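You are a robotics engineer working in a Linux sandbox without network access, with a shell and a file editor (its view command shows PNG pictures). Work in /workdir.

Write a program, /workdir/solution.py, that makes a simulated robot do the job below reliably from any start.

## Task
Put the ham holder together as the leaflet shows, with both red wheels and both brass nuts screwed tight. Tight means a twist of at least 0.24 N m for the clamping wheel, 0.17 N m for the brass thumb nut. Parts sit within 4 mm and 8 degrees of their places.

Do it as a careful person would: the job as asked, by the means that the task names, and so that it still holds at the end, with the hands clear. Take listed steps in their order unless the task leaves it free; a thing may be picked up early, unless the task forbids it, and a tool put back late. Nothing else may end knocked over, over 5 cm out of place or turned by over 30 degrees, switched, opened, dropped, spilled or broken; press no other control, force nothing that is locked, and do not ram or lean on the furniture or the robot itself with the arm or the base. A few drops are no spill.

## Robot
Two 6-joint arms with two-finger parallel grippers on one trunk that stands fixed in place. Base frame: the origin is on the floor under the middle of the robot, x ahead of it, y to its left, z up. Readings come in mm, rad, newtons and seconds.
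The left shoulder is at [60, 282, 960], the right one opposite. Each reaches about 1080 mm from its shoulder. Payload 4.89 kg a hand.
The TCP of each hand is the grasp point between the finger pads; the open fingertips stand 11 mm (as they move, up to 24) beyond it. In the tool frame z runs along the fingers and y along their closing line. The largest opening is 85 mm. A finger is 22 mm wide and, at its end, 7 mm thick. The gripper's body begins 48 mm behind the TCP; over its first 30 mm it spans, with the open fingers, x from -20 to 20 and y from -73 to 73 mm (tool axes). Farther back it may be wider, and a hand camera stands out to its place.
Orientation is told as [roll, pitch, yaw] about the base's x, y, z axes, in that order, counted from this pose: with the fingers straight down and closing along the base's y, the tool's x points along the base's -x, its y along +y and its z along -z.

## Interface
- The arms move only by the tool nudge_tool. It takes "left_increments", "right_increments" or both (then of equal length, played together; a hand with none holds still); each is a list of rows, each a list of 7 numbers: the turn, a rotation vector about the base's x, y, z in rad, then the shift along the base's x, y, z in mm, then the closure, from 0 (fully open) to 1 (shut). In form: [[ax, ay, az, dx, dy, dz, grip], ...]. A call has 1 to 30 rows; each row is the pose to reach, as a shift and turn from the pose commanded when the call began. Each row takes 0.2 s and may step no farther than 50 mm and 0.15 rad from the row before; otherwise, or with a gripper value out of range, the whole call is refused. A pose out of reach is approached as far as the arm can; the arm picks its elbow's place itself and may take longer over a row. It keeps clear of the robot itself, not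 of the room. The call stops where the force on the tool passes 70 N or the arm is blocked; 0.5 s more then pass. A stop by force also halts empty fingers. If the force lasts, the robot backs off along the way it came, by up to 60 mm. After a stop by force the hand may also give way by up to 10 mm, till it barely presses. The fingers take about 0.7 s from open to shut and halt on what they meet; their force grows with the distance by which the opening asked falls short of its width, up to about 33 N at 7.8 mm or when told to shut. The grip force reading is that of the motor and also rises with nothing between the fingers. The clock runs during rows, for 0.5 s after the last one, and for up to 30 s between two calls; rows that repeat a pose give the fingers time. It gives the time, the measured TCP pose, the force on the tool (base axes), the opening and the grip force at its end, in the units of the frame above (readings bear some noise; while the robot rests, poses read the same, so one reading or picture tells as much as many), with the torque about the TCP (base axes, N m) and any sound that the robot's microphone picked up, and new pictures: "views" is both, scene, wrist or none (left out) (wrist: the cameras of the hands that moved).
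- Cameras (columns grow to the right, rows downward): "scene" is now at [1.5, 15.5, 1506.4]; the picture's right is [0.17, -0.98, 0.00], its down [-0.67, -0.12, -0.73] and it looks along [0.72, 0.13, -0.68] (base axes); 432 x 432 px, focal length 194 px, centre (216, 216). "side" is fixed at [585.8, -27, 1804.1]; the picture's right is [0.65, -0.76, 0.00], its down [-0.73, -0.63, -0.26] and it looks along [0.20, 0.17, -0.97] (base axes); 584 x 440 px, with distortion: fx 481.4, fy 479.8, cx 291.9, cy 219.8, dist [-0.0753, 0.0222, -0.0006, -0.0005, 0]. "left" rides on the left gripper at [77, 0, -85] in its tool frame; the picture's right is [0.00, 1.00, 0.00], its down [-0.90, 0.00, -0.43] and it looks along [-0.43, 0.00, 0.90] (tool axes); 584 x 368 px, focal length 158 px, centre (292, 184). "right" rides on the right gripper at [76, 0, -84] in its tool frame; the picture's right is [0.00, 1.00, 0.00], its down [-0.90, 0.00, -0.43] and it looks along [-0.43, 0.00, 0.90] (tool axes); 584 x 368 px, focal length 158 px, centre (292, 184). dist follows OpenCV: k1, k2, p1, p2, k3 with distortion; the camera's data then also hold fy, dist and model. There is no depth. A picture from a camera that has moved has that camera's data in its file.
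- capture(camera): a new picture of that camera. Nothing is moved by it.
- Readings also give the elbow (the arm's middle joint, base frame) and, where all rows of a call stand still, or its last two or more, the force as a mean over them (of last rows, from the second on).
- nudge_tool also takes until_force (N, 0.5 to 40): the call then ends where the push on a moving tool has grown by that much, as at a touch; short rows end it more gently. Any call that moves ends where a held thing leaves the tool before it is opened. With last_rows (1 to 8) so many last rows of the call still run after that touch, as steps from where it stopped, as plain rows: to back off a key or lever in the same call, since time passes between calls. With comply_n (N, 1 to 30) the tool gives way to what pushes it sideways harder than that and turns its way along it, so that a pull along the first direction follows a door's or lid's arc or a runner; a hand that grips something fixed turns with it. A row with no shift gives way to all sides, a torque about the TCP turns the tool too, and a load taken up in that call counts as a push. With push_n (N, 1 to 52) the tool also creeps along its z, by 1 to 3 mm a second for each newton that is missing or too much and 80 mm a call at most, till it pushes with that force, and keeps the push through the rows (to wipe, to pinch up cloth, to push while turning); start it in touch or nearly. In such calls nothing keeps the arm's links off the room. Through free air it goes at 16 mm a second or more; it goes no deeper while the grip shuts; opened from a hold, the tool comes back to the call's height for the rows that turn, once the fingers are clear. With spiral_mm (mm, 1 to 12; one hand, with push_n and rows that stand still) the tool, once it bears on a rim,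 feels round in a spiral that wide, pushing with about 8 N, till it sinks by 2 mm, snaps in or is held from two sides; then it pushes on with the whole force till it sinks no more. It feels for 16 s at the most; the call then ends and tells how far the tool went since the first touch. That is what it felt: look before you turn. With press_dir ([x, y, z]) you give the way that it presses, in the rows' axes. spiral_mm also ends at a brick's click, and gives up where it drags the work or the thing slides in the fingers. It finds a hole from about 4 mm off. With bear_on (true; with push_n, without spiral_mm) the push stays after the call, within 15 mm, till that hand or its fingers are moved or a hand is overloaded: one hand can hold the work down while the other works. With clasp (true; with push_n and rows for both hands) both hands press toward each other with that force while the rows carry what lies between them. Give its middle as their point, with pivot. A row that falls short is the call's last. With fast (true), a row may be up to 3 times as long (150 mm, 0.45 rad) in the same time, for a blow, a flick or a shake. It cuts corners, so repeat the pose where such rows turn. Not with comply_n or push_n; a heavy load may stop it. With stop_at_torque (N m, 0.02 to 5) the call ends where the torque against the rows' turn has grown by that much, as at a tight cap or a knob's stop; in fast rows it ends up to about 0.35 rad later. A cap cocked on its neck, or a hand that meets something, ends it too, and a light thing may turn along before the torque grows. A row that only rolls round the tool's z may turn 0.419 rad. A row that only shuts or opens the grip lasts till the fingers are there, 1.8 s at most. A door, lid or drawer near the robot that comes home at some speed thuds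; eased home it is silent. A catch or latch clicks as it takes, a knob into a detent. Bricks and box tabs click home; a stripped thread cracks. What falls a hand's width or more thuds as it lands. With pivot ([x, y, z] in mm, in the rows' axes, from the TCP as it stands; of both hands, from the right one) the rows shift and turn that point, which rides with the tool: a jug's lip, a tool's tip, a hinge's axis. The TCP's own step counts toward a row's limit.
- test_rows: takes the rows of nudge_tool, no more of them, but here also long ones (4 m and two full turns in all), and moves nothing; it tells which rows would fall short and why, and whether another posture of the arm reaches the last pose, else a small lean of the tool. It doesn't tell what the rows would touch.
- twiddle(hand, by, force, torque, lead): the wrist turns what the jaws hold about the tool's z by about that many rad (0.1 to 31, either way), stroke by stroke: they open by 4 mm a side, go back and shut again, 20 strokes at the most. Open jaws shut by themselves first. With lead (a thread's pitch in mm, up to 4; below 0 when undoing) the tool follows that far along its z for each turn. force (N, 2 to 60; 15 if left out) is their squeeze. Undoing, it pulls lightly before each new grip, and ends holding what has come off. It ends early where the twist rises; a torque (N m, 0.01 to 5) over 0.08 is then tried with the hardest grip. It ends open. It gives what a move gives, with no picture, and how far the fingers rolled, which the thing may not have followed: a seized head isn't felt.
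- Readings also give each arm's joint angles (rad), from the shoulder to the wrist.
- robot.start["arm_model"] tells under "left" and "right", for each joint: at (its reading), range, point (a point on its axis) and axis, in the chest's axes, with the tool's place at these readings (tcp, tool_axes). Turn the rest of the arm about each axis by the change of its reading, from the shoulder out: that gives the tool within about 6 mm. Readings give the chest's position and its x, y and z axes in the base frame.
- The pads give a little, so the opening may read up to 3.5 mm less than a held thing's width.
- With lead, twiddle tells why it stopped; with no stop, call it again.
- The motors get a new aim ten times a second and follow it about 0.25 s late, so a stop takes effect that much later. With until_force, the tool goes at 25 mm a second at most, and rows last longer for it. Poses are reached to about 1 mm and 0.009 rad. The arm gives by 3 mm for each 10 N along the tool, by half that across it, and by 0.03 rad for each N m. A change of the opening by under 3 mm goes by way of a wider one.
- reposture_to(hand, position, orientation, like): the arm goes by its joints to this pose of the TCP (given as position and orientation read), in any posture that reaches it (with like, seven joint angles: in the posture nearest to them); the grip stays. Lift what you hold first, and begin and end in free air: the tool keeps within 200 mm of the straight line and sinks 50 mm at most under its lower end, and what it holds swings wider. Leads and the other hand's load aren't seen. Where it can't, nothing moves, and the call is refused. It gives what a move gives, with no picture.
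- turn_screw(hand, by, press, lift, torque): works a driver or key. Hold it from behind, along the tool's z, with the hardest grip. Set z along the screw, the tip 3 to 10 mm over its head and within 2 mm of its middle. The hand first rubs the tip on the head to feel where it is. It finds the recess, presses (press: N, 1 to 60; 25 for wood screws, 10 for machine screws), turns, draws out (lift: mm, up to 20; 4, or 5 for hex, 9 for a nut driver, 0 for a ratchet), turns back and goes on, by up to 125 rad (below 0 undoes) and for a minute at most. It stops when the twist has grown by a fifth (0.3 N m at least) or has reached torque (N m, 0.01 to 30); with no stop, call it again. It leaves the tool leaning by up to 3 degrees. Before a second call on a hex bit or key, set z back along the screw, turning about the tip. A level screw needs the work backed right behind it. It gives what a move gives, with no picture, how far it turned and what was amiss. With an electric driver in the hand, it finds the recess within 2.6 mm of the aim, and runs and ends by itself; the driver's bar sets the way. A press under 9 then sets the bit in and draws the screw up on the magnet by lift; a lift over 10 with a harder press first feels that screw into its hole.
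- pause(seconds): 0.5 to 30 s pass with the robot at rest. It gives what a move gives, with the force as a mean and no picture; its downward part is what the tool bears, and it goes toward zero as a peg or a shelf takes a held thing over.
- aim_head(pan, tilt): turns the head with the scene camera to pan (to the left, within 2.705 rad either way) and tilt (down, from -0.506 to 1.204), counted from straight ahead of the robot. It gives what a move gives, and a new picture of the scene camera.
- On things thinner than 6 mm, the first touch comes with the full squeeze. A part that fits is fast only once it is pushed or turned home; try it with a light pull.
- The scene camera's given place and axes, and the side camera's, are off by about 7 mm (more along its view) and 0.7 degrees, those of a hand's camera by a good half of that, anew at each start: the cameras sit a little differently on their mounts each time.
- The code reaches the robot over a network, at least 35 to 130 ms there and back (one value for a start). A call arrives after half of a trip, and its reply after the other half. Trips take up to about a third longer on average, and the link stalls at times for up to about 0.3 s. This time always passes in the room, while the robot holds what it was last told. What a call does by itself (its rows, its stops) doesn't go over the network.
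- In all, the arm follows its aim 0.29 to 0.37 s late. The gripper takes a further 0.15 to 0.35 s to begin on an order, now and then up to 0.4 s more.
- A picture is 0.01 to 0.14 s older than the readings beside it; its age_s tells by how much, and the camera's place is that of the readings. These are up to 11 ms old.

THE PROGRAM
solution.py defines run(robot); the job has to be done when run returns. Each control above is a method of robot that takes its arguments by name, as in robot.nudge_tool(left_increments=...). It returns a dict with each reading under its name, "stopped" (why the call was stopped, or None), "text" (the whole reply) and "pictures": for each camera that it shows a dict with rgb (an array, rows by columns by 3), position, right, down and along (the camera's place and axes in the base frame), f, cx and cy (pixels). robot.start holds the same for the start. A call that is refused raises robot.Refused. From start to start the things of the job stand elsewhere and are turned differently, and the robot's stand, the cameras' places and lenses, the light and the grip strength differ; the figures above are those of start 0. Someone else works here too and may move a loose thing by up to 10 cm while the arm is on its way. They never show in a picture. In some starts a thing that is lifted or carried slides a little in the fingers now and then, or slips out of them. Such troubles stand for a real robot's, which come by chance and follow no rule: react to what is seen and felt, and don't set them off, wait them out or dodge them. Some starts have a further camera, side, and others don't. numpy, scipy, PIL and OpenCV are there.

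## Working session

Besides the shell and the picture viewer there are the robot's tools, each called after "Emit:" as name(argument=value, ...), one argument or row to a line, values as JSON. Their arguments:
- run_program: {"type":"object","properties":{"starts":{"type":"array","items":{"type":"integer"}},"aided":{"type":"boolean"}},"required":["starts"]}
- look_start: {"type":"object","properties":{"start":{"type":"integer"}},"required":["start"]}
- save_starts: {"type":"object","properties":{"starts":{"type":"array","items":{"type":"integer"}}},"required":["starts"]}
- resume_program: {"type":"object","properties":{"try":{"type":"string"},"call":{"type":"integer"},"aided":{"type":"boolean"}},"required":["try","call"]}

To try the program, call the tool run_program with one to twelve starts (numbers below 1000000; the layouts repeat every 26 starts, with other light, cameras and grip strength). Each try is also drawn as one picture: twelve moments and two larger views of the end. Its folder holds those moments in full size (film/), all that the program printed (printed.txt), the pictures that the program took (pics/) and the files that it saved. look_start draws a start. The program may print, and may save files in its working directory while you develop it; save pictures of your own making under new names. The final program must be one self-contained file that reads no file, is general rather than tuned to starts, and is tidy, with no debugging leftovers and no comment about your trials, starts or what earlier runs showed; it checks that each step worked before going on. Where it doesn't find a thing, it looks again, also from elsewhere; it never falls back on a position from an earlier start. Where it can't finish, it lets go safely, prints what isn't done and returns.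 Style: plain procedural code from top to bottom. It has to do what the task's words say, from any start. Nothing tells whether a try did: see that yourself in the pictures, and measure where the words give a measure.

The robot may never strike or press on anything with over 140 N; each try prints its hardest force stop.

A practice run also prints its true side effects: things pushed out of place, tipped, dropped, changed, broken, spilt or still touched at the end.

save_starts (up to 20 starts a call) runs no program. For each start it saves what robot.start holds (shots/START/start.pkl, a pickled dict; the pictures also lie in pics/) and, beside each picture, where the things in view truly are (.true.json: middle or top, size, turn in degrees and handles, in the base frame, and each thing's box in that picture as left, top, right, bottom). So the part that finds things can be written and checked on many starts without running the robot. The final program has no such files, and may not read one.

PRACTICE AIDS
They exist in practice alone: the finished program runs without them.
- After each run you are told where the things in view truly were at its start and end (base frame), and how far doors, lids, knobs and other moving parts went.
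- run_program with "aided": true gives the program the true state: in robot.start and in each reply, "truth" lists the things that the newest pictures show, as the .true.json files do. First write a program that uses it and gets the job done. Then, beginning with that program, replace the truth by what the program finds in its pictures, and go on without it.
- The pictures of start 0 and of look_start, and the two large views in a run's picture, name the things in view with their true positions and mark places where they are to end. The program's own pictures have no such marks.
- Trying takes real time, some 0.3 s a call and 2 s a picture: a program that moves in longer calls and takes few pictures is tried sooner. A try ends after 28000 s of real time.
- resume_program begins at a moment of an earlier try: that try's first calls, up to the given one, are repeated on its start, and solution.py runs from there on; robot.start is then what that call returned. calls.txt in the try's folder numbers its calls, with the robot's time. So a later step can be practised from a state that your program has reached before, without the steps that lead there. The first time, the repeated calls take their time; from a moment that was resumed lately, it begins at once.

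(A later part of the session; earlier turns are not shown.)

```bash
cd /workdir && cat src/c_search.py
```

```text
# ---------------------------------------------------------------- searching by colour

CELL = 3.0
MAP_X, MAP_Y = 520 + CELL * np.arange(240), -510 + CELL * np.arange(480)
MAP = np.dstack([*np.meshgrid(MAP_X, MAP_Y, indexing="ij"), np.zeros((len(MAP_X), len(MAP_Y)))])


def ramp(value, start, end):
    return np.clip((value - start) / (end - start), 0, 1)


def paint(view, corners, mask):
    """Mark in mask what a convex solid covers in the picture."""
    pixel, inside = project(view, corners)
    if inside.any():
        cv2.fillConvexPoly(mask, cv2.convexHull(np.clip(pixel, -3000, 3000).astype(np.int32)), 1)


def colours_of(view):
    """How well each pixel matches each colour, judged against the blue of the table."""
    if "colours" not in view:
        rgb = view["rgb"]
        blue = rgb[(rgb[..., 2] > 1.25 * rgb[..., 0]) & (rgb[..., 2] > 40)]
        if len(blue) > 3000:
            state["blue"][view["hand"]] = np.median(blue, 0)
        r, g, b = np.log((rgb + 8) / (state["blue"][view["hand"]] + 8)).transpose(2, 0, 1).astype(np.float32)
        warm, green, light = r - b, g - (r + b) / 2, (r + g + b) / 3
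        neutral, tinted = ramp(warm, 0.12, 0.25) * ramp(warm, 0.75, 0.6), ramp(warm, 0.5, 0.7)
        glare = ramp(rgb[..., :2].min(-1), 215, 245)
        hand = np.zeros(rgb.shape[:2], np.uint8)
        for solid in finger_solids(view["gap"]):
            paint(view, moved(view["pose"], np.minimum(solid, (99, 99, 80))), hand)
        view["colours"] = dict(
            table=ramp(warm, 0.22, 0.12) * ramp(abs(green), 0.12, 0.06),
            black=neutral * ramp(light, 0.25, -0.1), grey=neutral * ramp(light, -0.35, -0.05),
            white=neutral * ramp(light, 0, 0.25), red=ramp(green, -0.1, -0.2),
            wood=tinted * ramp(green, 0, 0.03) * ramp(green, 0.22, 0.15),
            brown=tinted * ramp(green, 0.04, 0.01) * ramp(green, -0.16, -0.1),
            brass=np.maximum(ramp(warm, 0.3, 0.5) * ramp(green, 0.08, 0.15), 0.7 * glare),
            open=1 - hand.astype(np.float32))
    return view["colours"]


def on_level(view, image, z):
    """A picture as it falls on the map at height z, and how much each cell of that counts."""
    camera = camera_of(view)
    if "weight" not in view:
        ray = MAP + (0, 0, state["table"]) - camera[:3, 3]
        steep = np.clip(-100 * ray[..., 2] / (ray ** 2).sum(-1), 0, 1)
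        view["weight"] = (steep ** 2 * (ray @ camera[:3, 2] > 20)).astype(np.float32)
    lens = np.c_[np.eye(3)[:, :2] * view["f"], [*view["centre"], 1]]
    cells = np.array([[0, CELL, MAP_X[0]], [CELL, 0, MAP_Y[0]], [0, 0, z], [0, 0, 1]])
    shown, seen = (cv2.warpPerspective(np.float32(layer), lens @ inv(camera)[:3] @ cells, MAP.shape[1::-1],
                                       flags=cv2.INTER_LINEAR | cv2.WARP_INVERSE_MAP)
                   for layer in (image, colours_of(view)["open"]))
    return shown, seen * view["weight"]


def covered_by(view, known):
    """The pixels of a view that these things cover."""
    mask = np.zeros(view["rgb"].shape[:2], np.uint8)
    for own in known:
        for solid in SHAPES[own["kind"]]["solids"]:
            paint(view, moved(own["T"], solid), mask)
    return cv2.dilate(mask, np.ones((3, 3)))


ALIKE = {"wood": "wood brass", "white": "white grey brass", "grey": "grey white black brass",
         "black": "black grey", "brown": "brown wood", "red": "red", "brass": "brass"}


def unexplained(view, own, on_others):
    """Where a view shows a thing's colour and no other known thing accounts for it.

    If it may lie on others, only those of the very same colour are left out.
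    """
    colour = SHAPES[own["kind"]]["colour"]
    others = [(SHAPES[o["kind"]]["colour"], o) for o in things.values() if o is not own]
    alike = [o for theirs, o in others if colour in (theirs if on_others else ALIKE[theirs])]
    return colours_of(view)[colour] * (1 - covered_by(view, alike))


def top_view(model, T, x, y):
    """The height of a model's top over points of the map; -inf beside it."""
    top = np.full(x.shape, -np.inf)
    for planes in model["planes"]:
        a, b, c, d = (planes @ inv(T)).T[..., None, None]
        z = -(a * x + b * y + d) / np.where(abs(c) < 1e-6, 1e-6, c)
        upper, lower = np.where(c > -1e-6, z, np.inf).min(0), np.where(c <= -1e-6, z, -np.inf).max(0)
        top = np.maximum(top, np.where(upper > lower, upper, -np.inf))
    return top


def candidates(own, views, rest, count=3):
    """The likeliest poses of a thing that lies as rest does, by its colour and its shape from above."""
    model = SHAPES[own["kind"]]
    radius = length(moved(rest, model["corners"])[:, :2]).max()
    cells = int(radius / CELL) + 5
    x, y = np.mgrid[-cells:cells + 1, -cells:cells + 1] * CELL
    top = np.maximum(top_view(model, rest, x, y), 0).astype(np.float32)
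    around = cv2.dilate(top, np.ones((9, 9))) * (cv2.dilate(top, np.ones((3, 3))) == 0)
    weights = (top > 0) / (top > 0).sum() - 0.6 * (around > 0) / (around > 0).sum()
    level = np.round((top + around) / 8) * 8
    images = [unexplained(view, own, lowest_of(rest, model) > state["table"] + 3) for view in views]
    layers = []
    for z in np.unique(level):
        if abs(weights[level == z]).sum() > 0.03:
            shown, weight = np.stack([on_level(v, image, z) for v, image in zip(views, images)], 1)
            layer = (shown * weight).sum(0) / (weight.sum(0) + 0.003)
            layers.append((rfft2(layer), np.float32(weights * (level == z))))
    period = model["period"] if abs(rest[2, 2]) > 0.9 else np.pi if own["kind"] == "dowel" else 2 * np.pi
    yaws = np.arange(0, period, min(0.4, 12 / radius)) - period / 2
    scores = []
    for yaw in yaws:
        turn = cv2.getRotationMatrix2D((cells, cells), np.degrees(yaw), 1)
        spectrum = sum(layer * rfft2(cv2.warpAffine(kernel, turn, kernel.shape), MAP.shape[:2]).conj()
                       for layer, kernel in layers)
        scores.append(np.roll(irfft2(spectrum), (cells, cells), (0, 1)))
    score, best_yaw = np.max(scores, 0) * state["clear"], yaws[np.argmax(scores, 0)]
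    found = []
    for _ in range(count):
        cell = np.unravel_index(score.argmax(), score.shape)
        found.append((score[cell], flat(*MAP[cell][:2], 0, best_yaw[cell]) @ rest))
        score[length(MAP - MAP[cell]) < min(radius, 25)] = 0
    return found


def colour_share(own, views):
    """The share of a thing's surface, as the views see it, that has its colour."""
    model = SHAPES[own["kind"]]
    skin = model["skin"][::len(model["skin"]) // 300 + 1]
    points, normals = moved(own["T"], skin[:, :3]), skin[:, 3:] @ own["T"][:3, :3].T
    shown = [np.zeros(4)]
    for view in views:
        facing = points[(unit(camera_of(view)[:3, 3] - points) * normals).sum(1) > 0.3]
        pixel = project(view, facing[in_sight(view, facing, own, things.values())])[0]
        if len(pixel):
            shown.append(sample(colours_of(view)[model["colour"]], pixel))
    return np.concatenate(shown).mean()


def freedom_of(own):
    standing_round = SHAPES[own["kind"]]["period"] == ROUND and abs(own["T"][2, 2]) > 0.9
    return LYING[:5] + (1e-4,) if standing_round else LYING


def best_views(own, views, count=3):
    """The views that show most of a thing."""
    corners = moved(own["T"], SHAPES[own["kind"]]["corners"])

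    def worth(view):
        return project(view, corners)[1].mean() / length(camera_of(view)[:3, 3] - own["T"][:3, 3])

    return sorted(views, key=worth)[-count:]


def locate(own, views, rests, freedom=None):
    """Find a thing anywhere on the table; returns how well the best pose matches, from 0 to 1, and that pose.

    With a freedom given, it is sought on or against something, and not on the table itself.
    """
    if own["kind"] in ("wheel", "nut"):
        found = [(score, flat(*T[:2, 3], 0) @ rest) for score, T in candidates(own, views, rests[0]) for rest in rests]
    else:
        found = [c for rest in rests for c in candidates(own, views, rest)]
    least, fits = max(0.15, 0.7 * max(score for score, _ in found)), [(0.0, own["T"])]
    for score, T in (f for f in found if f[0] > least):
        on_side = abs(T[2, 2]) < 0.9
        turns = 12 if on_side and is_small(own) else 2 if on_side or own["kind"] in ("board", "post") else 1
        middle = pose(middle_of(dict(own, T=T)))
        for turn in np.arange(turns) * 2 * np.pi / turns:
            own["T"] = middle @ flat(0, 0, 0, turn) @ inv(middle) @ T
            showing = best_views(own, views)
            quality = fit([own], showing, freedom_of(own), middle)
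            if freedom:
                quality = fit([own], showing, freedom, pose(middle_of(own)), (10, 8, 6, 4, 4, 2.5, 1.5, 1.5)) - 0.05
                lying = dict(own, T=toppled(own["kind"], pitch_of(own["kind"], own["T"])))
                quality *= middle_of(own)[2] > middle_of(lying)[2] + 4
            fits.append((0.7 * quality + 0.3 * score, own["T"]))
    return best_of(fits)


def match(own, views, T, freedom, spans=(3, 2, 1.5)):
    """The same for a thing that can only be at or next to the pose T."""
    showing = best_views(dict(own, T=T), views)
    quality, T = fit_from(T, own, showing, freedom, spans=spans)
    return 0.7 * quality + 0.3 * colour_share(own, showing), T


# The ways in which a fallen part may lie, as turns about its y axis. A wheel or nut also rests on hub and rim at once.
PITCHES = {**dict.fromkeys(("board", "holder", "dish", "arm"), (0,)),
           **dict.fromkeys(("cradle", "saddle", "bar"), (0, ACROSS, np.pi)), "dowel": (0, ACROSS),
           "post": (0, ACROSS, -ACROSS), "wheel": (0, 1.08, ACROSS, np.pi), "nut": (0, 0.94, ACROSS, np.pi)}
FOUND = 0.65


def pitch_of(kind, T):
    """Which of these ways a part at T comes nearest to."""
    return min(PITCHES[kind], key=lambda pitch: abs(wrap(pitch - np.arctan2(-T[2, 0], T[2, 2]))))


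def toppled(kind, pitch):
    """The pose of a part that is tipped by pitch and rests on the table, with its middle over the origin."""
    T = pose(turn=(0, pitch, 0)) @ flat(0, 0, -SHAPES[kind]["height"] / 2)
    return raised(T, state["table"] - min(T[2, 3], lowest_of(T, SHAPES[kind])))


def shown_well(own, view):
    """Whether a view shows most of a thing from near by."""
    skin = SHAPES[own["kind"]]["skin"]
    points = moved(own["T"], skin[::len(skin) // 60 + 1, :3])
    near = length(camera_of(view)[:3, 3] - own["T"][:3, 3]) < 380
    return near and in_sight(view, points, own, things.values()).mean() > 0.3 and project(view, points)[1].mean() > 0.9


def search(own, views):
    """Find a thing that has gone astray: on its pins, in its holder, on the table, or on or against the board.

    Whatever sits on or in it has gone with it.
    """
    before, dowel, kind = own["T"], things["dowel"], own["kind"]
    riders = [o for o in things.values() if o is not own and (o["fitted"] and kind == "board"
              or o is dowel and kind == "holder" and length((dowel["T"] - before)[:3, 3]) < 8)]
    fits = [(0.0, before)]
    if "job" in own and length((before - goal_of(own))[:2, 3]) < 30:
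        fits += [match(own, views, raised(goal_of(own), height), ON_PINS)
                 for height in np.arange(0, own["job"]["entry"], 4)]
    if own is dowel:
        fits.append(match(own, views, raised(things["holder"]["T"], DOWEL_IN_HOLDER), freedom_of(own)))
    pitches = PITCHES[kind] if own["tried"] else (0,)
    rests = [flat(0, 0, 0, np.pi) @ toppled(kind, pitch) for pitch in pitches]
    fits.append(locate(own, views, rests))
    if own["tried"] and own["glimpse"] is not None and best_of(fits)[0] < 0.85:
        quality, T = match(own, views, own["glimpse"], ASKEW, (6, 4, 2.5, 1.5, 1.5))
        fits.append((quality - 0.08, T))
    if own["tried"] and best_of(fits)[0] < 0.85:
        fits.append(locate(own, views, [raised(rest, BOARD_TOP) for rest in rests], PERCHED))
        leaning = product(rests[:1 if is_small(own) else 3], (6, 14, 27))
        fits.append(locate(own, views, [raised(rest, z) for rest, z in leaning], ASKEW))
    quality, T = best_of(fits)
    if SHAPES[kind]["period"] == ROUND and abs(T[2, 2]) < 0.99:
        T = T @ flat(0, 0, 0, np.arctan2(-T[2, 1], -T[2, 0]))
    trace("  search", kind, np.array([f[0] for f in fits]), before[:3, 3], T[:3, 3], np.degrees([tilt_of(T), heading_of(T)]))
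    own.update(astray=quality < FOUND, T=before if quality < FOUND else T, glimpse=T if quality > 0.4 else None)
    for rider in riders:
        rider["T"] = own["T"] @ inv(before) @ rider["T"]


def review(views):
    """Check the loose things that the views show well, and search the views for those that are gone."""
    for own in things.values():
        if not (own["hand"] or own["fitted"] or own["astray"] or own["kind"] == "dowel"):
            showing, before = [view for view in views if shown_well(own, view)], own["T"]
            if showing:
                quality = fit([own], best_views(own, showing, 2), freedom_of(own), spans=(3, 1.5))
                own.update(astray=quality < 0.4, T=before)
                if quality < 0.6: trace("  review", own["kind"], quality)
    for own in things.values():
        if own["astray"] and not own["hand"]:
            search(own, views)


# ---------------------------------------------------------------- the map of the table

def bare_table(views):
    """The cells of the map where any of the views shows the table itself."""
    bare = np.zeros(MAP.shape[:2], bool)
    for view in views:
        shown, weight = on_level(view, cv2.erode(colours_of(view)["table"], np.ones((2, 2))), state["table"])
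        bare |= (shown > 0.7) & (weight > 0.004)
    return bare


def largest_patch(mask):
    """The rectangle round the largest connected patch of a mask."""
    count, labels, stats, _ = cv2.connectedComponentsWithStats(np.uint8(mask))
    patch = np.zeros(mask.shape, np.uint8)
    if count > 1:
        cells = cv2.findNonZero(np.uint8(labels == 1 + stats[1:, cv2.CC_STAT_AREA].argmax()))
        cv2.fillConvexPoly(patch, np.int32(cv2.boxPoints(cv2.minAreaRect(cells)).round()), 1)
    return patch > 0


def map_the_table(views):
    solid = cv2.morphologyEx(np.uint8(bare_table(views)), cv2.MORPH_OPEN, np.ones((5, 5)))
    state["clear"] = largest_patch(solid)


def map_the_leaflet(views):
    """Take the large patch of the table that something other than a part hides for a steep heap."""
    masks = [cv2.dilate(covered_by(view, things.values()), np.ones((5, 5))) for view in views]
    hidden, weight = np.stack([on_level(view, mask, state["table"]) for view, mask in zip(views, masks)], 1)
    behind_part = np.take_along_axis(hidden, weight.argmax(0)[None], 0)[0] > 0.5
    unknown = state["clear"] & ~bare_table(views) & ~behind_part
    heap = largest_patch(cv2.morphologyEx(np.uint8(unknown), cv2.MORPH_OPEN, np.ones((9, 9))))
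    height = np.minimum(4 * distance_transform_edt(heap) * CELL, 300)
    state["clear"] &= ~heap
    state["leaflet"] = (MAP + (state["table"] + height)[..., None] * (0, 0, 1))[::3, ::3][heap[::3, ::3]]


def footprint(own):
    mask = np.zeros(MAP.shape[:2], np.uint8)
    for solid in SHAPES[own["kind"]]["solids"]:
        cells = (moved(own["T"], solid)[:, 1::-1] - MAP[0, 0, 1::-1]) / CELL
        cv2.fillConvexPoly(mask, cv2.convexHull(np.round(cells).astype(np.int32)), 1)
    return mask > 0


def at_map(image, points):
    cells = np.round((points[..., :2] - MAP[0, 0, :2]) / CELL).astype(int)
    return image[np.clip(cells[..., 0], 0, len(MAP_X) - 1), np.clip(cells[..., 1], 0, len(MAP_Y) - 1)]


def free_space(*without):
    """For each cell of the map, the distance to the table's edge or to the nearest thing."""
    free = state["clear"].copy()
    for own in things.values():
        if not own["hand"] and not any(own is other for other in without):
            free &= ~footprint(own)
    return distance_transform_edt(free) * CELL
```

```bash
cd /workdir && cat src/d_motion.py
```

```text
# ---------------------------------------------------------------- the arms

class Trouble(Exception):
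    """A step went wrong; the message says how."""


SIDE = {"left": 1, "right": -1}
SHOULDER = {hand: np.array([60.0, 420.0 * side, 960.0]) for hand, side in SIDE.items()}
ARM_SPAN, WRIST_OFFSET, WRIST_LINK, HAND_LENGTH, FULL_GAP = 817.0, 133.0, 100.0, 242.0, 85.3
STEEPEST = 1.1      # the hand is never tilted further from upright


def reading(hand, name):
    return np.array(state["readings"][f"{hand}_{name}"], float)


def hand_pose(hand):
    T = pose(reading(hand, "position"))
    T[:3, :3] = Rotation.from_euler("xyz", reading(hand, "orientation")).as_matrix()
    return T


def load_of(hand):
    return next((own for own in things.values() if own["hand"] == hand), None)


def command(control, **arguments):
    try:
        reply = getattr(state["robot"], control)(**arguments)
    except state["robot"].Refused as refusal:
        raise Trouble(f"the robot refused a move: {refusal}") from None
    state["readings"].update(reply)
    why = reply["stopped"] or ""
    state["knocks"] += "passed its limit" in why or "blocked" in why
    for own in things.values():
        if own["hand"]:
            own["T"] = hand_pose(own["hand"]) @ own["in_hand"]
            if "left the tool" in why or reading(own["hand"], "finger_gap") < own["gap"] - 4:
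                own.update(hand=None, astray=True, T=flat(*own["T"][:2, 3], state["table"], heading_of(own["T"])))
                raise Trouble("it has slipped out of the fingers")
    return reply


def felt(hand):
    """The force and torque on a hand at rest."""
    command("pause", seconds=0.5)
    return np.r_[reading(hand, "ft_force"), reading(hand, "torque")]


def look(hand):
    picture = state["robot"].capture(camera=hand)["pictures"][hand]
    return make_view(hand, picture, float(reading(hand, "finger_gap")))


def raised(T, height):
    return pose((0, 0, height)) @ T


def way(corners, step):
    """Poses along a path. The yaw is never taken the short way round, where the wrist has its stop."""
    coordinates = [np.r_[T[:3, 3], turn_of(flat(0, 0, 0, -yaw_of(T)) @ T)[:2], yaw_of(T)] for T in corners]
    poses = []
    for a, b in zip(coordinates, coordinates[1:]):
        n = int(max(length(b[:3] - a[:3]) / step, length(b[3:] - a[3:]) / 0.125)) + 1
        poses += [flat(*c[:3], c[5]) @ pose(turn=(c[3], c[4], 0)) for c in np.linspace(a, b, n + 1)[1:]]
    return poses


def follow(hand, poses, **options):
    """Take a hand through poses; returns why it stopped, or None."""
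    while poses:
        here, batch, poses = hand_pose(hand), poses[:28], poses[28:]
        if length(batch[0][:3, 3] - here[:3, 3]) > 49 or length(turn_of(batch[0] @ inv(here))) > 0.148:
            return "it fell short"
        rows = [[*turn_of(T @ inv(here)).tolist(), *(T - here)[:3, 3].tolist(), state["grip"][hand]]
                for T in batch]
        stopped = command("nudge_tool", **{f"{hand}_increments": rows}, **options)["stopped"]
        if stopped:
            return stopped
    return None


def move(hand, *corners, step=40, **options):
    """Move a hand along straight lines."""
    return follow(hand, way([hand_pose(hand), *corners], step), **options)


def set_opening(hand, opening):
    """Open or shut the fingers; returns the gap they come to."""
    state["grip"][hand] = float(np.clip(1 - opening / FULL_GAP, 0, 1))
    command("nudge_tool", **{f"{hand}_increments": [[0.0] * 6 + [state["grip"][hand]]] * 2})
    return float(reading(hand, "finger_gap"))


def home_in(hand, goal, tolerance=0.55):
    """Correct the hand till it, or the underside of what it holds, stands at goal.

    The arm moves in steps of about a millimetre and half a degree, which sets the tolerance.
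    """
    load = load_of(hand)
    point = load["in_hand"][:3, 3] if load else np.zeros(3)
    for _ in range(5):
        here = hand_pose(hand)
        error = moved(goal, point) - moved(here, point)
        if abs(turn_of(goal @ inv(here))).max() > 0.007:
            move(hand, goal, step=10)
        elif abs(error * (1, 1, 0.6)).max() > tolerance:
            move(hand, pose(error) @ here, step=10)
        else:
            return


# ---------------------------------------------------------------- reach and room

def arm_at(hand, H):
    """For a pose of the hand: the joints from wrist to shoulder, the reach to spare and the wrist's roll."""
    shoulder, wrist = SHOULDER[hand], moved(H, [0, 0, HAND_LENGTH])
    x, y, _ = wrist - shoulder
    heading = np.arctan2(y, x) + SIDE[hand] * np.arcsin(min(1, WRIST_OFFSET / np.hypot(x, y)))
    across = np.array([-np.sin(heading), np.cos(heading), 0])
    link = unit(np.cross(across, H[:3, 2]))
    housing = wrist - WRIST_LINK * link
    forearm = housing + SIDE[hand] * WRIST_OFFSET * across
    roll = np.arctan2(-H[:3, 1] @ link, H[:3, 0] @ link)
    return [wrist, housing, forearm, shoulder], ARM_SPAN - length(forearm - shoulder), roll


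def spare_reach(hand, H):
    """How much farther the arm could stretch at this pose; below 0 it is not to be used."""
    (_, housing, forearm, _), spare, roll = arm_at(hand, H)
    wound_up = abs(roll) > 2.9 or abs(yaw_of(H)) > 3.08 or abs(roll - yaw_of(H)) > 2
    near_singular = tilt_of(H) > STEEPEST or abs(unit(forearm - housing) @ H[:3, 2]) > 0.83
    return -100.0 if wound_up or near_singular else spare - 4


def spare_upright(x, y, z):
    """The same for the left hand, upright, at many points at once."""
    shoulder = SHOULDER["left"]
    level = np.sqrt(ARM_SPAN ** 2 - (z + HAND_LENGTH - shoulder[2]) ** 2)
    return np.hypot(level + WRIST_LINK, WRIST_OFFSET) - np.hypot(x - shoulder[0], y - shoulder[1]) - 4


def drawn_in(hand, H):
    """The pose, drawn toward the shoulder as far as is needed to reach it."""
    for _ in range(3):
        joints, spare, _ = arm_at(hand, H)
        if spare >= 6:
            break
        H = pose(unit((joints[3] - joints[2]) * (1, 1, 0)) * (6 - spare)) @ H
    return H


def obstacles(*without):
    clouds = [moved(own["T"], SHAPES[own["kind"]]["cloud"]) for own in things.values()
              if not own["hand"] and not any(own is other for other in without)]
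    return np.vstack(clouds + [state["leaflet"]])


def lowest_of(T, model):
    return moved(T, model["corners"])[:, 2].min()


def distance_to(T, model, cloud, limit=30.0):
    """The distance from a model at pose T to a cloud of points, up to limit."""
    local = moved(inv(T), cloud[cloud[:, 2] > lowest_of(T, model) - limit])
    near = ((local > model["corners"].min(0) - limit) & (local < model["corners"].max(0) + limit)).all(1)
    if not near.any():
        return limit
    return min(limit, *(-depth_in(planes, local[near]).max() for planes in model["planes"]))


def room(hand, H, gap, cloud):
    """The least distance from the hand and its arm to a cloud of points; below 0 they meet."""
    model = hand_model(round(gap))
    if lowest_of(H, model) < state["table"] - 1:
        return -1.0
    least = distance_to(H, model, cloud)
    joints = arm_at(hand, H)[0]
    for a, b in zip(joints, joints[1:]):
        lowest = min(a[2], b[2]) - 55
        high = cloud[cloud[:, 2] > lowest - 30] - a
        share = np.clip(high @ (b - a) / length(b - a) ** 2, 0, 1)
        least = min(least, lowest - state["table"], length(high - share[:, None] * (b - a)).min(initial=99) - 55)
    return least


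def free_way(hand, goal, gap):
    """The corners of the lowest way to goal that keeps clear of everything: out, up, across and down."""
    load, cloud, start = load_of(hand), obstacles(), hand_pose(hand)

    def room_at(H):
        if not load:
            return room(hand, H, gap, cloud)
        T, model = H @ load["in_hand"], SHAPES[load["kind"]]
        return min(room(hand, H, gap, cloud), distance_to(T, model, cloud), lowest_of(T, model) - state["table"])

    def clear(a, b, least):
        return all(room_at(drawn_in(hand, H)) > least for H in way([a, b], 12))

    tight = min(3, room_at(start) - 1.5, room_at(goal) - 1.5)
    exits = [start, start @ flat(0, 0, 45)] + [pose(step) @ start for r in (25, 50, 90) for step in ring(r, 8, n=8)]
    for out in exits:
        if out is not start and not clear(start, out, tight):
            continue
        for margin, rise in product((20 if load else 22, 6), range(0, 300, 9)):
            z = max(out[2, 3], goal[2, 3]) + rise
            up, across = (raised(T, z - T[2, 3]) for T in (out, goal))
            if room_at(drawn_in(hand, up)) > margin and clear(across, up, margin) and clear(out, up, tight) \
                    and clear(across, goal, tight):
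                corners = [start, out, up, across, goal]
                return [b for a, b in zip(corners, corners[1:]) if abs(a - b).max() > 1e-3]
    raise Trouble("there is no free way for the hand")


def travel(hand, goal, opening=None):
    """Take a hand to goal, or as near to it as the arm reaches."""
    corners = free_way(hand, goal, max(float(reading(hand, "finger_gap")), opening or 0))
    if opening is not None:
        state["grip"][hand] = 1 - opening / FULL_GAP
    poses = [drawn_in(hand, H) for H in way([hand_pose(hand), *corners], 30 if load_of(hand) else 40)]
    stopped = move(hand, *poses, step=48)
    if stopped or length((hand_pose(hand) - drawn_in(hand, goal))[:3, 3]) > 15:
        raise Trouble(f"the {hand} hand did not get through")


def park(hand):
    place = flat(540, 430 if hand == "left" else -300, state["table"] + 280)
    if length((hand_pose(hand) - place)[:3, 3]) > 20:
        travel(hand, place)
```

```bash
cd /workdir && cat src/e_grasps.py
```

```text
# ---------------------------------------------------------------- ways to hold the parts

def grasp(x, y, z, yaw, width, tilt=0.0, twist=0.0, lean=0.0, slack=9.0, back=45.0, cost=0.0):
    """A grasp with the fingertips at (x, y, z) of a part, closing across yaw.

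    tilt turns the hand about its closing line and lean about the line across that. With twist the
    hand comes in askew and the part swings round as the fingers shut. slack is the room left on
    either side of the part and back the distance from which the hand goes in.
    """
    hold = flat(x, y, z + 11 * np.sin(abs(tilt)), yaw) @ pose(turn=(lean, tilt, 0)) \
        @ flat(0, 0, tip_reach(width))
    take = flat(x, y, 0, twist) @ flat(-x, -y, 0) @ hold
    opening = FULL_GAP if twist else width + 2 * slack
    return dict(hold=hold, take=take, width=width, opening=opening, twist=twist, back=flat(0, 0, back),
                cost=cost + 12 * abs(tilt) + 60 * abs(twist))


def in_frame(frame, chosen):
    return dict(chosen, hold=frame @ chosen["hold"], take=frame @ chosen["take"])


def both_ways(x, y, z, yaw, width, tilts=(0,), **more):
    return [grasp(x, y, z, yaw + turn, width, np.radians(tilt), **more) for turn in (0, np.pi) for tilt in tilts]


def all_round(z, width, tilts=(0,), **more):
    return [g for yaw in np.arange(12) * np.pi / 12 for g in both_ways(0, 0, z, yaw, width, tilts, **more)]


TILTS = (0, -15, 15, -30, 30, 45)
DISH_GRASPS = [grasp(59.8 * np.cos(a), 59.8 * np.sin(a), 8, a + side * ACROSS, 4, lean=side * 0.49, slack=4.5, back=35)
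               for a in np.arange(18) * np.pi / 9 for side in (1, -1)]

# For putting a part in its place:
FITTING_GRASPS = {
    "dish": DISH_GRASPS,
    "cradle": both_ways(0, 0, -0.3, ACROSS, 40, slack=7, back=35),
    "wheel": all_round(5, 34, slack=7, back=35),
    "nut": all_round(5, 24.2, slack=7, back=32),
    "dowel": all_round(19, 12, back=32),
    "post": [grasp(-5, 0, 80, np.pi, 40, back=50), grasp(-5, 0, 80, 0, 40, back=50, cost=2)],
    "arm": [grasp(8, 0, 3, np.pi, 40), grasp(8, 0, 3, 0, 40, cost=2)],
    "saddle": both_ways(0, 0, 2.5, ACROSS, 28),
    "bar": both_ways(0, 0, 7, ACROSS, 28, back=35),
}

# For moving it to another spot on the table:
SHIFTING_GRASPS = {
    "dish": DISH_GRASPS,
    "cradle": both_ways(0, 0, -0.3, ACROSS, 40, slack=7, back=35)
    + [g for y in (-38, 38) for g in both_ways(0, y, 0.5, ACROSS, 40, TILTS, back=55, cost=15)],
    "wheel": all_round(4, 34, (0, 20, 40), slack=6),
    "nut": all_round(3, 24.2, (0, 20, 40), slack=6),
    "dowel": all_round(19, 12, (0, 20, 40)),
    "post": both_ways(0, 0, 86, 0, 40, TILTS, back=55)
    + [grasp(end * 22, 0, 50, (1 - end) * ACROSS, 40, tilt, twist, back=60, cost=10)
       for end in (1, -1) for tilt in (0.8, 1.0) for twist in np.arange(-9, 10) * 0.11],
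    "arm": both_ways(-17, 0, 3, 0, 40, TILTS) + both_ways(15, 0, 3, 0, 40, TILTS, cost=8)
    + [g for y in (-36, 36) for g in both_ways(-50, y, 3, ACROSS, 32, TILTS, back=70, cost=8)],
    "saddle": [g for y in (-45, 0, 45) for g in both_ways(0, y, 2.5, ACROSS, 28, TILTS, cost=abs(y) / 5)],
    "bar": both_ways(0, 0, 5, ACROSS, 28, TILTS)
    + [g for y in (-30, 30) for g in both_ways(0, y, 2, ACROSS, 28, TILTS, cost=8)],
}

# For pinching it however it lies: a point between two faces, the way across them and the width there.
X, Y, Z = np.eye(3)
RADII = ring(1, 0)[:12]
PINCHES = {
    "dish": [],
    "cradle": [((0, y, z), X, 40) for y, z in ((0, 2), (-30, 2), (30, 2), (-55, 18), (55, 18))]
    + [((0, y, 2), Z, 4) for y in (-26, 0, 26)],
    "wheel": [((0, 0, 13), across, 34) for across in RADII] + [((0, 0, 10), Z, 20)],
    "nut": [((0, 0, 10), across, 24.2) for across in RADII] + [((0, 0, 8), Z, 16)],
    "dowel": [((0, 0, z), across, 12) for across in RADII for z in (10, 22)] + [((0, 0, 16), Z, 32)],
    "post": [((x, 0, z), Y, 40) for x, z in ((0, 95), (0, 15), (-30, 55), (30, 55))],
    "arm": [((x, 0, 10), Y, 40) for x in (-17, 5, 25)] + [((-50, y, 10), X, 32) for y in (-36, 36)],
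    "saddle": [((0, y, 10), X, 28) for y in (-55, -28, 0, 28, 55)]
    + [((0, 0, 7.4), Z, 14.8), ((0, -50, 13), Z, 26), ((0, 50, 13), Z, 26)],
    "bar": [((0, y, z), across, width) for y, z in ((0, 18.5), (-50, 2.5), (50, 2.5))
            for across, width in ((X, 28), (Z, 5))] + [((0, y, 10), X, 28) for y in (-26, 26)],
}


# ---------------------------------------------------------------- the leaflet's steps

def step(name, on, place, entry, rests=0.0, pitch=None, torque=None):
    """The part name goes to a place on the part on.

    entry is the height over that place at which it meets its first pin. A threaded part rests
    on its thread at about the height rests, and is then screwed down to torque.
    """
    return dict(name=name, on=on, place=flat(*place), entry=entry, rests=rests, pitch=pitch, torque=torque)


WHEEL, NUT = dict(rests=7.5, pitch=1.25, torque=0.24), dict(rests=6.0, pitch=1.0, torque=0.17)
STEPS = [
    step("dish", "board", (BOSS_X, 0, 24), 21),
    step("cradle", "board", (BOSS_X, 0, 27), 18),
    step("wheel 1", "board", (BOSS_X, 0, 31), 14, **WHEEL),
    step("post", "board", (POST_X, 0, 24), 145),
    step("dowel", "post", (-HOLE_X, 0, 94), 16),
    step("arm", "board", (POST_X, 0, 134), 35),
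    step("wheel 2", "board", (POST_X + HOLE_X, 0, 154), 15, **WHEEL),
    step("saddle", "arm", (ARM_STUD_X, 0, 20), 44),
    step("bar", "arm", (ARM_STUD_X, 0, 46), 18),
    step("nut 1", "arm", (ARM_STUD_X, -ARM_STUD_Y, 51), 13, **NUT),
    step("nut 2", "arm", (ARM_STUD_X, ARM_STUD_Y, 51), 13, **NUT),
]


def place_of(job):
    return things[job["on"]]["T"] @ job["place"]


def goal_of(own):
    """The place of a part that is being fitted, with the turn chosen for it."""
    return place_of(own["job"]) @ flat(0, 0, 0, own["turn"])


# ---------------------------------------------------------------- choosing grasps and places

def grasp_room(hand, H, chosen, cloud):
    """The room for the hand at a grasp and on its way in; below 0 if it is out of reach."""
    back = H @ chosen["back"]
    if spare_reach(hand, H) < 0 or spare_reach(hand, back) < 0:
        return -1.0
    least = 30.0
    for T, gap in ((H, chosen["opening"]), (H, chosen["width"]), (back, chosen["opening"])):
        least = min(least, room(hand, T, gap, cloud)) if least > 0 else least
    return least


def usable_grasps(hand, own, T, grasps, cloud):
    """The grasps that a hand can take of a part at T, with their costs, the best first."""
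    model = SHAPES[own["kind"]]
    itself, found = moved(T, model["cloud"]), []
    for chosen in grasps:
        H = T @ chosen["take"]
        tries = sum(abs(take - chosen["take"]).max() < 0.1 and abs(then - T).max() < 6 for take, then in own["tried"])
        around = grasp_room(hand, H, chosen, cloud) if tries < 2 else -1
        if around > 2.5 and (model["hollow"] or distance_to(H, hand_model(round(chosen["opening"])), itself) > 2):
            ease = min(around, 12) + min(spare_reach(hand, H), 20) / 4
            found.append((chosen["cost"] + 15 * tries + abs(yaw_of(H)) - ease, chosen))
    return sorted(found, key=lambda f: f[0])


def plan_fitting(own, T, job):
    """The best grasp of a part at T for putting it in its place and its turn there, or None."""
    if pitch_of(own["kind"], T):
        return None
    cloud, goal = obstacles(own), place_of(job)
    turns = np.arange(0, 2 * np.pi - 0.1, max(SHAPES[own["kind"]]["period"], np.pi / 6))
    plans = []
    for cost, chosen in usable_grasps("left", own, T, FITTING_GRASPS[own["kind"]], cloud)[:6]:
        for turn in turns:
            H = goal @ flat(0, 0, 0, turn) @ chosen["hold"]
            spare = spare_reach("left", raised(H, job["entry"] + 8))
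            around = grasp_room("left", H, chosen, cloud) if spare > 0 else -1
            if around > 1:
                plans.append((cost + abs(yaw_of(H)) - min(around, 6) - min(spare, 20) / 4, chosen, turn))
    return min(plans, key=lambda p: p[0])[1:] if plans else None


def free_places(own, rest):
    """Poses on the table with room for a part that lies as rest does, the best first.

    With each come its cost and the left hand's lack of reach there.
    """
    space, model = free_space(own), SHAPES[own["kind"]]
    spots = MAP[::6, ::6][space[::6, ::6] > 25]
    lack = np.maximum(0, 15 - spare_upright(spots[:, 0], spots[:, 1], state["table"] + model["height"] + 70))
    places = []
    for turn in np.arange(-6, 6) * np.pi / 6:
        T = flat(0, 0, 0, heading_of(own["T"]) + turn) @ rest
        outline = moved(T, model["cloud"][::len(model["cloud"]) // 150 + 1])
        around = at_map(space, spots[:, None] + outline).min(1)
        cost = 0.5 * lack + 0.03 * length((spots - own["T"][:3, 3])[:, :2]) + 2 * abs(turn) \
            - 0.5 * np.minimum(around, 45)
        places += [(cost[k], lack[k], pose(spots[k]) @ T) for k in np.flatnonzero((around > 14) & (lack < 150))]
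    return sorted(places, key=lambda p: p[0])


MIDRIBS = {"saddle": (7.4, 14.8), "bar": (18.5, 5.0), "cradle": (2.0, 4.0)}      # height and thickness at mid-length
TIPPING = 0.9      # a long part that is leaned by this much falls on its next face


@lru_cache(maxsize=None)
def righting_grasps(kind, pitch):
    """Grasps of a toppled part from which the hand can turn it back by a quarter.

    A long part is taken from above and leaned over. Any other is taken aslant and swung about the closing line.
    """
    rest, height = raised(toppled(kind, pitch), -state["table"]), SHAPES[kind]["height"]
    top, width = moved(rest, SHAPES[kind]["corners"])[:, 2].max(), FITTING_GRASPS[kind][0]["width"]
    if kind not in MIDRIBS:
        grasps = [g for share, depth in product((0.1, 0.25), (9, 6)) for g in both_ways(
            rest[0, 2] * height * share, 0, max(0.3, top / 2 - depth), 0, width, (-35, -30, -15, 0, 30, 55, 60),
            slack=7, back=40, cost=-depth)]
    elif pitch == np.pi:
        grasps = both_ways(0, 50 * (kind == "bar"), top - 8, ACROSS, width, slack=4.5, back=35)
    else:
        z, thickness = MIDRIBS[kind]
        grasps = both_ways(moved(rest, [0, 0, z])[0], 0, top - 9.5, ACROSS, thickness, slack=5, back=35)
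    return [in_frame(inv(rest), g) for g in grasps]


def righted(kind, pitch):
    """The pose in which a toppled part is set down as it is turned back."""
    return toppled(kind, pitch - np.sign(pitch) * (TIPPING if kind in MIDRIBS else min(ACROSS, abs(pitch))))


def pinches(own):
    """Tight grasps from above of a part that lies askew or close to something else."""
    up, grasps = own["T"][2, :3], []
    for point, across, width in PINCHES[own["kind"]]:
        if abs(up @ across) < 0.4:
            along = unit(np.cross(across, up))
            frame = pose(point)
            frame[:3, :3] = np.c_[along, across, np.cross(along, across)]
            grasps += [in_frame(frame, g) for x, depth in product((0, -6, 6), (2, 5, 8)) for g in both_ways(
                x, 0, -depth, 0, width, (0, -25, 25), slack=3.5, back=35,
                cost=abs(x) - depth + 30 * abs(up @ across) + abs(point[1]) / 8)]
    return grasps


def settable(grasps, T):
    """The grasps with which a part can be set down as it is at T."""
    return [g for g in grasps if tilt_of(T @ g["hold"]) < STEEPEST
            and lowest_of(T @ g["hold"], hand_model(round(g["opening"]))) > state["table"] - 1]


def leads_on(own, T, job):
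    """Whether a part set down at T can then be taken for fitting or, if it is toppled, for righting."""
    kind, pitch = own["kind"], pitch_of(own["kind"], T)
    if abs(tilt_of(T) - abs(pitch)) > 0.1:
        return True
    if not pitch:
        return plan_fitting(own, T, job) is not None
    grasps = settable(righting_grasps(kind, pitch), righted(kind, pitch))
    return any(usable_grasps(hand, own, T, grasps, obstacles(own)) for hand in HANDS)


def best_shift(own, job, grasps, rest):
    """The hand, grasp and place that best lead on to fitting a part once it lies as rest does, or None."""
    cloud, best, suits, places = obstacles(own), (np.inf, None), {}, free_places(own, rest)
    for hand in HANDS:
        for cost, chosen in usable_grasps(hand, own, own["T"], settable(grasps, rest), cloud)[:8]:
            for k, (place_cost, lack, T) in enumerate(places):
                if cost + place_cost >= best[0] or len(suits) > 40:
                    break
                if grasp_room(hand, T @ chosen["hold"], chosen, cloud) > 6:
                    if not lack and k not in suits:
                        suits[k] = leads_on(own, T, job)
                    if lack or suits[k]:
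                        best = (cost + place_cost, (hand, chosen, T))
    return best[1]


def plan_shift(own, job):
    """The hand, grasp and place that bring a part nearer to standing where it can be taken for fitting.

    A part that can't be got at in the usual ways is first moved into the open as it lies.
    """
    kind, pitch = own["kind"], pitch_of(own["kind"], own["T"])
    plan = best_shift(own, job, righting_grasps(kind, pitch) if pitch else SHIFTING_GRASPS[kind], righted(kind, pitch))
    for _ in range(5 * (pitch == np.pi and SHAPES[kind]["period"] == ROUND)):
        if not plan:
            own["T"] = own["T"] @ flat(0, 0, 0, np.pi / 3)
            plan = best_shift(own, job, righting_grasps(kind, pitch), righted(kind, pitch))
    plan = plan or best_shift(own, job, pinches(own), toppled(kind, pitch))
    if not plan:
        raise Trouble("neither hand can get at it")
    return plan


def plan_put_down(own):
    """The best place on the table for a part that a hand holds."""
    cloud = obstacles()
    for _, _, T in free_places(own, toppled(own["kind"], pitch_of(own["kind"], own["taken_at"]))):
        if grasp_room(own["hand"], T @ own["grasp"]["hold"], own["grasp"], cloud) > 6 \
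                and spare_reach(own["hand"], T @ inv(own["in_hand"])) > 0:
            return T
    raise Trouble("there is no room to set it down")


# ---------------------------------------------------------------- choosing where the board goes

STUD_TO_MIDDLE, FOOT_SPREAD = 125.0, 170.0      # from the boss to the centre of friction, and the spread of that
HIGH_POINTS = np.array([(135, 0, 290), (165, 0, 215), (90, -60, 250), (90, 60, 250)])      # of the TCP, on the board


def trailed(slide, shift):
    """Where the board (x and y of its boss, yaw) comes as its boss is drawn by shift: it swings in behind."""
    yaw = slide[..., 2]
    swing = (np.sin(yaw) * shift[..., 0] - np.cos(yaw) * shift[..., 1]) * STUD_TO_MIDDLE
    return slide + np.concatenate([shift, swing[..., None] / (FOOT_SPREAD ** 2 + STUD_TO_MIDDLE ** 2)], -1)


def on_slid_board(slide, points):
    x, y, yaw = np.moveaxis(slide, -1, 0)[..., None]
    u, v = points[:, 0] - BOSS_X, points[:, 1]
    return np.stack([x + u * np.cos(yaw) - v * np.sin(yaw), y + u * np.sin(yaw) + v * np.cos(yaw)], -1)


def slide_of(board):
    return np.array([*moved(board["T"], [BOSS_X, 0, 0])[:2], yaw_of(board["T"])])


def spare_over_board(slide):
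    """The least reach that the left arm has to spare for the work on the board's far end."""
    x, y = np.moveaxis(on_slid_board(slide, HIGH_POINTS), -1, 0)
    return spare_upright(x, y, state["table"] + HIGH_POINTS[:, 2]).min(-1)


def plan_slide():
    """The first leg of the best way of two legs to draw the board into reach; None if it may as well stay."""
    start, space = slide_of(things["board"]), free_space(*assembly())
    sides = np.linspace(-1, 1, 25)
    outline = np.array([(200 * a, 75 * b) for s in sides for a, b in ((s, 1), (s, -1), (1, s), (-1, s))])
    legs = np.array(list(product(np.arange(-120, 31, 15.0), np.arange(-50, 226, 25.0))))
    ways = np.array([(a, b) for a in legs for b in legs if a.any() or not b.any()])
    slide, tightest = np.tile(start, (len(ways), 1)), np.full(len(ways), 99.0)
    at_start = at_map(space, on_slid_board(start, outline))
    for leg in np.repeat([0, 1], 8):
        slide = trailed(slide, ways[:, leg] / 8)
        around = at_map(space, on_slid_board(slide, outline))
        tightest = np.minimum(tightest, (around - np.minimum(at_start - 3, 14)).min(1))
    cost = 0.04 * length(ways).sum(1) - np.minimum(spare_over_board(slide), 12) - 0.25 * np.minimum(around.min(1), 45) \
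        - 4 * np.minimum(tightest, 0) + 100 * np.maximum(0, abs(slide[:, 2] - start[2]) - 0.3)
    stay = cost[~ways.any((1, 2))][0]
    return ways[cost.argmin(), 0] if cost.min() < stay - 4 else None
```

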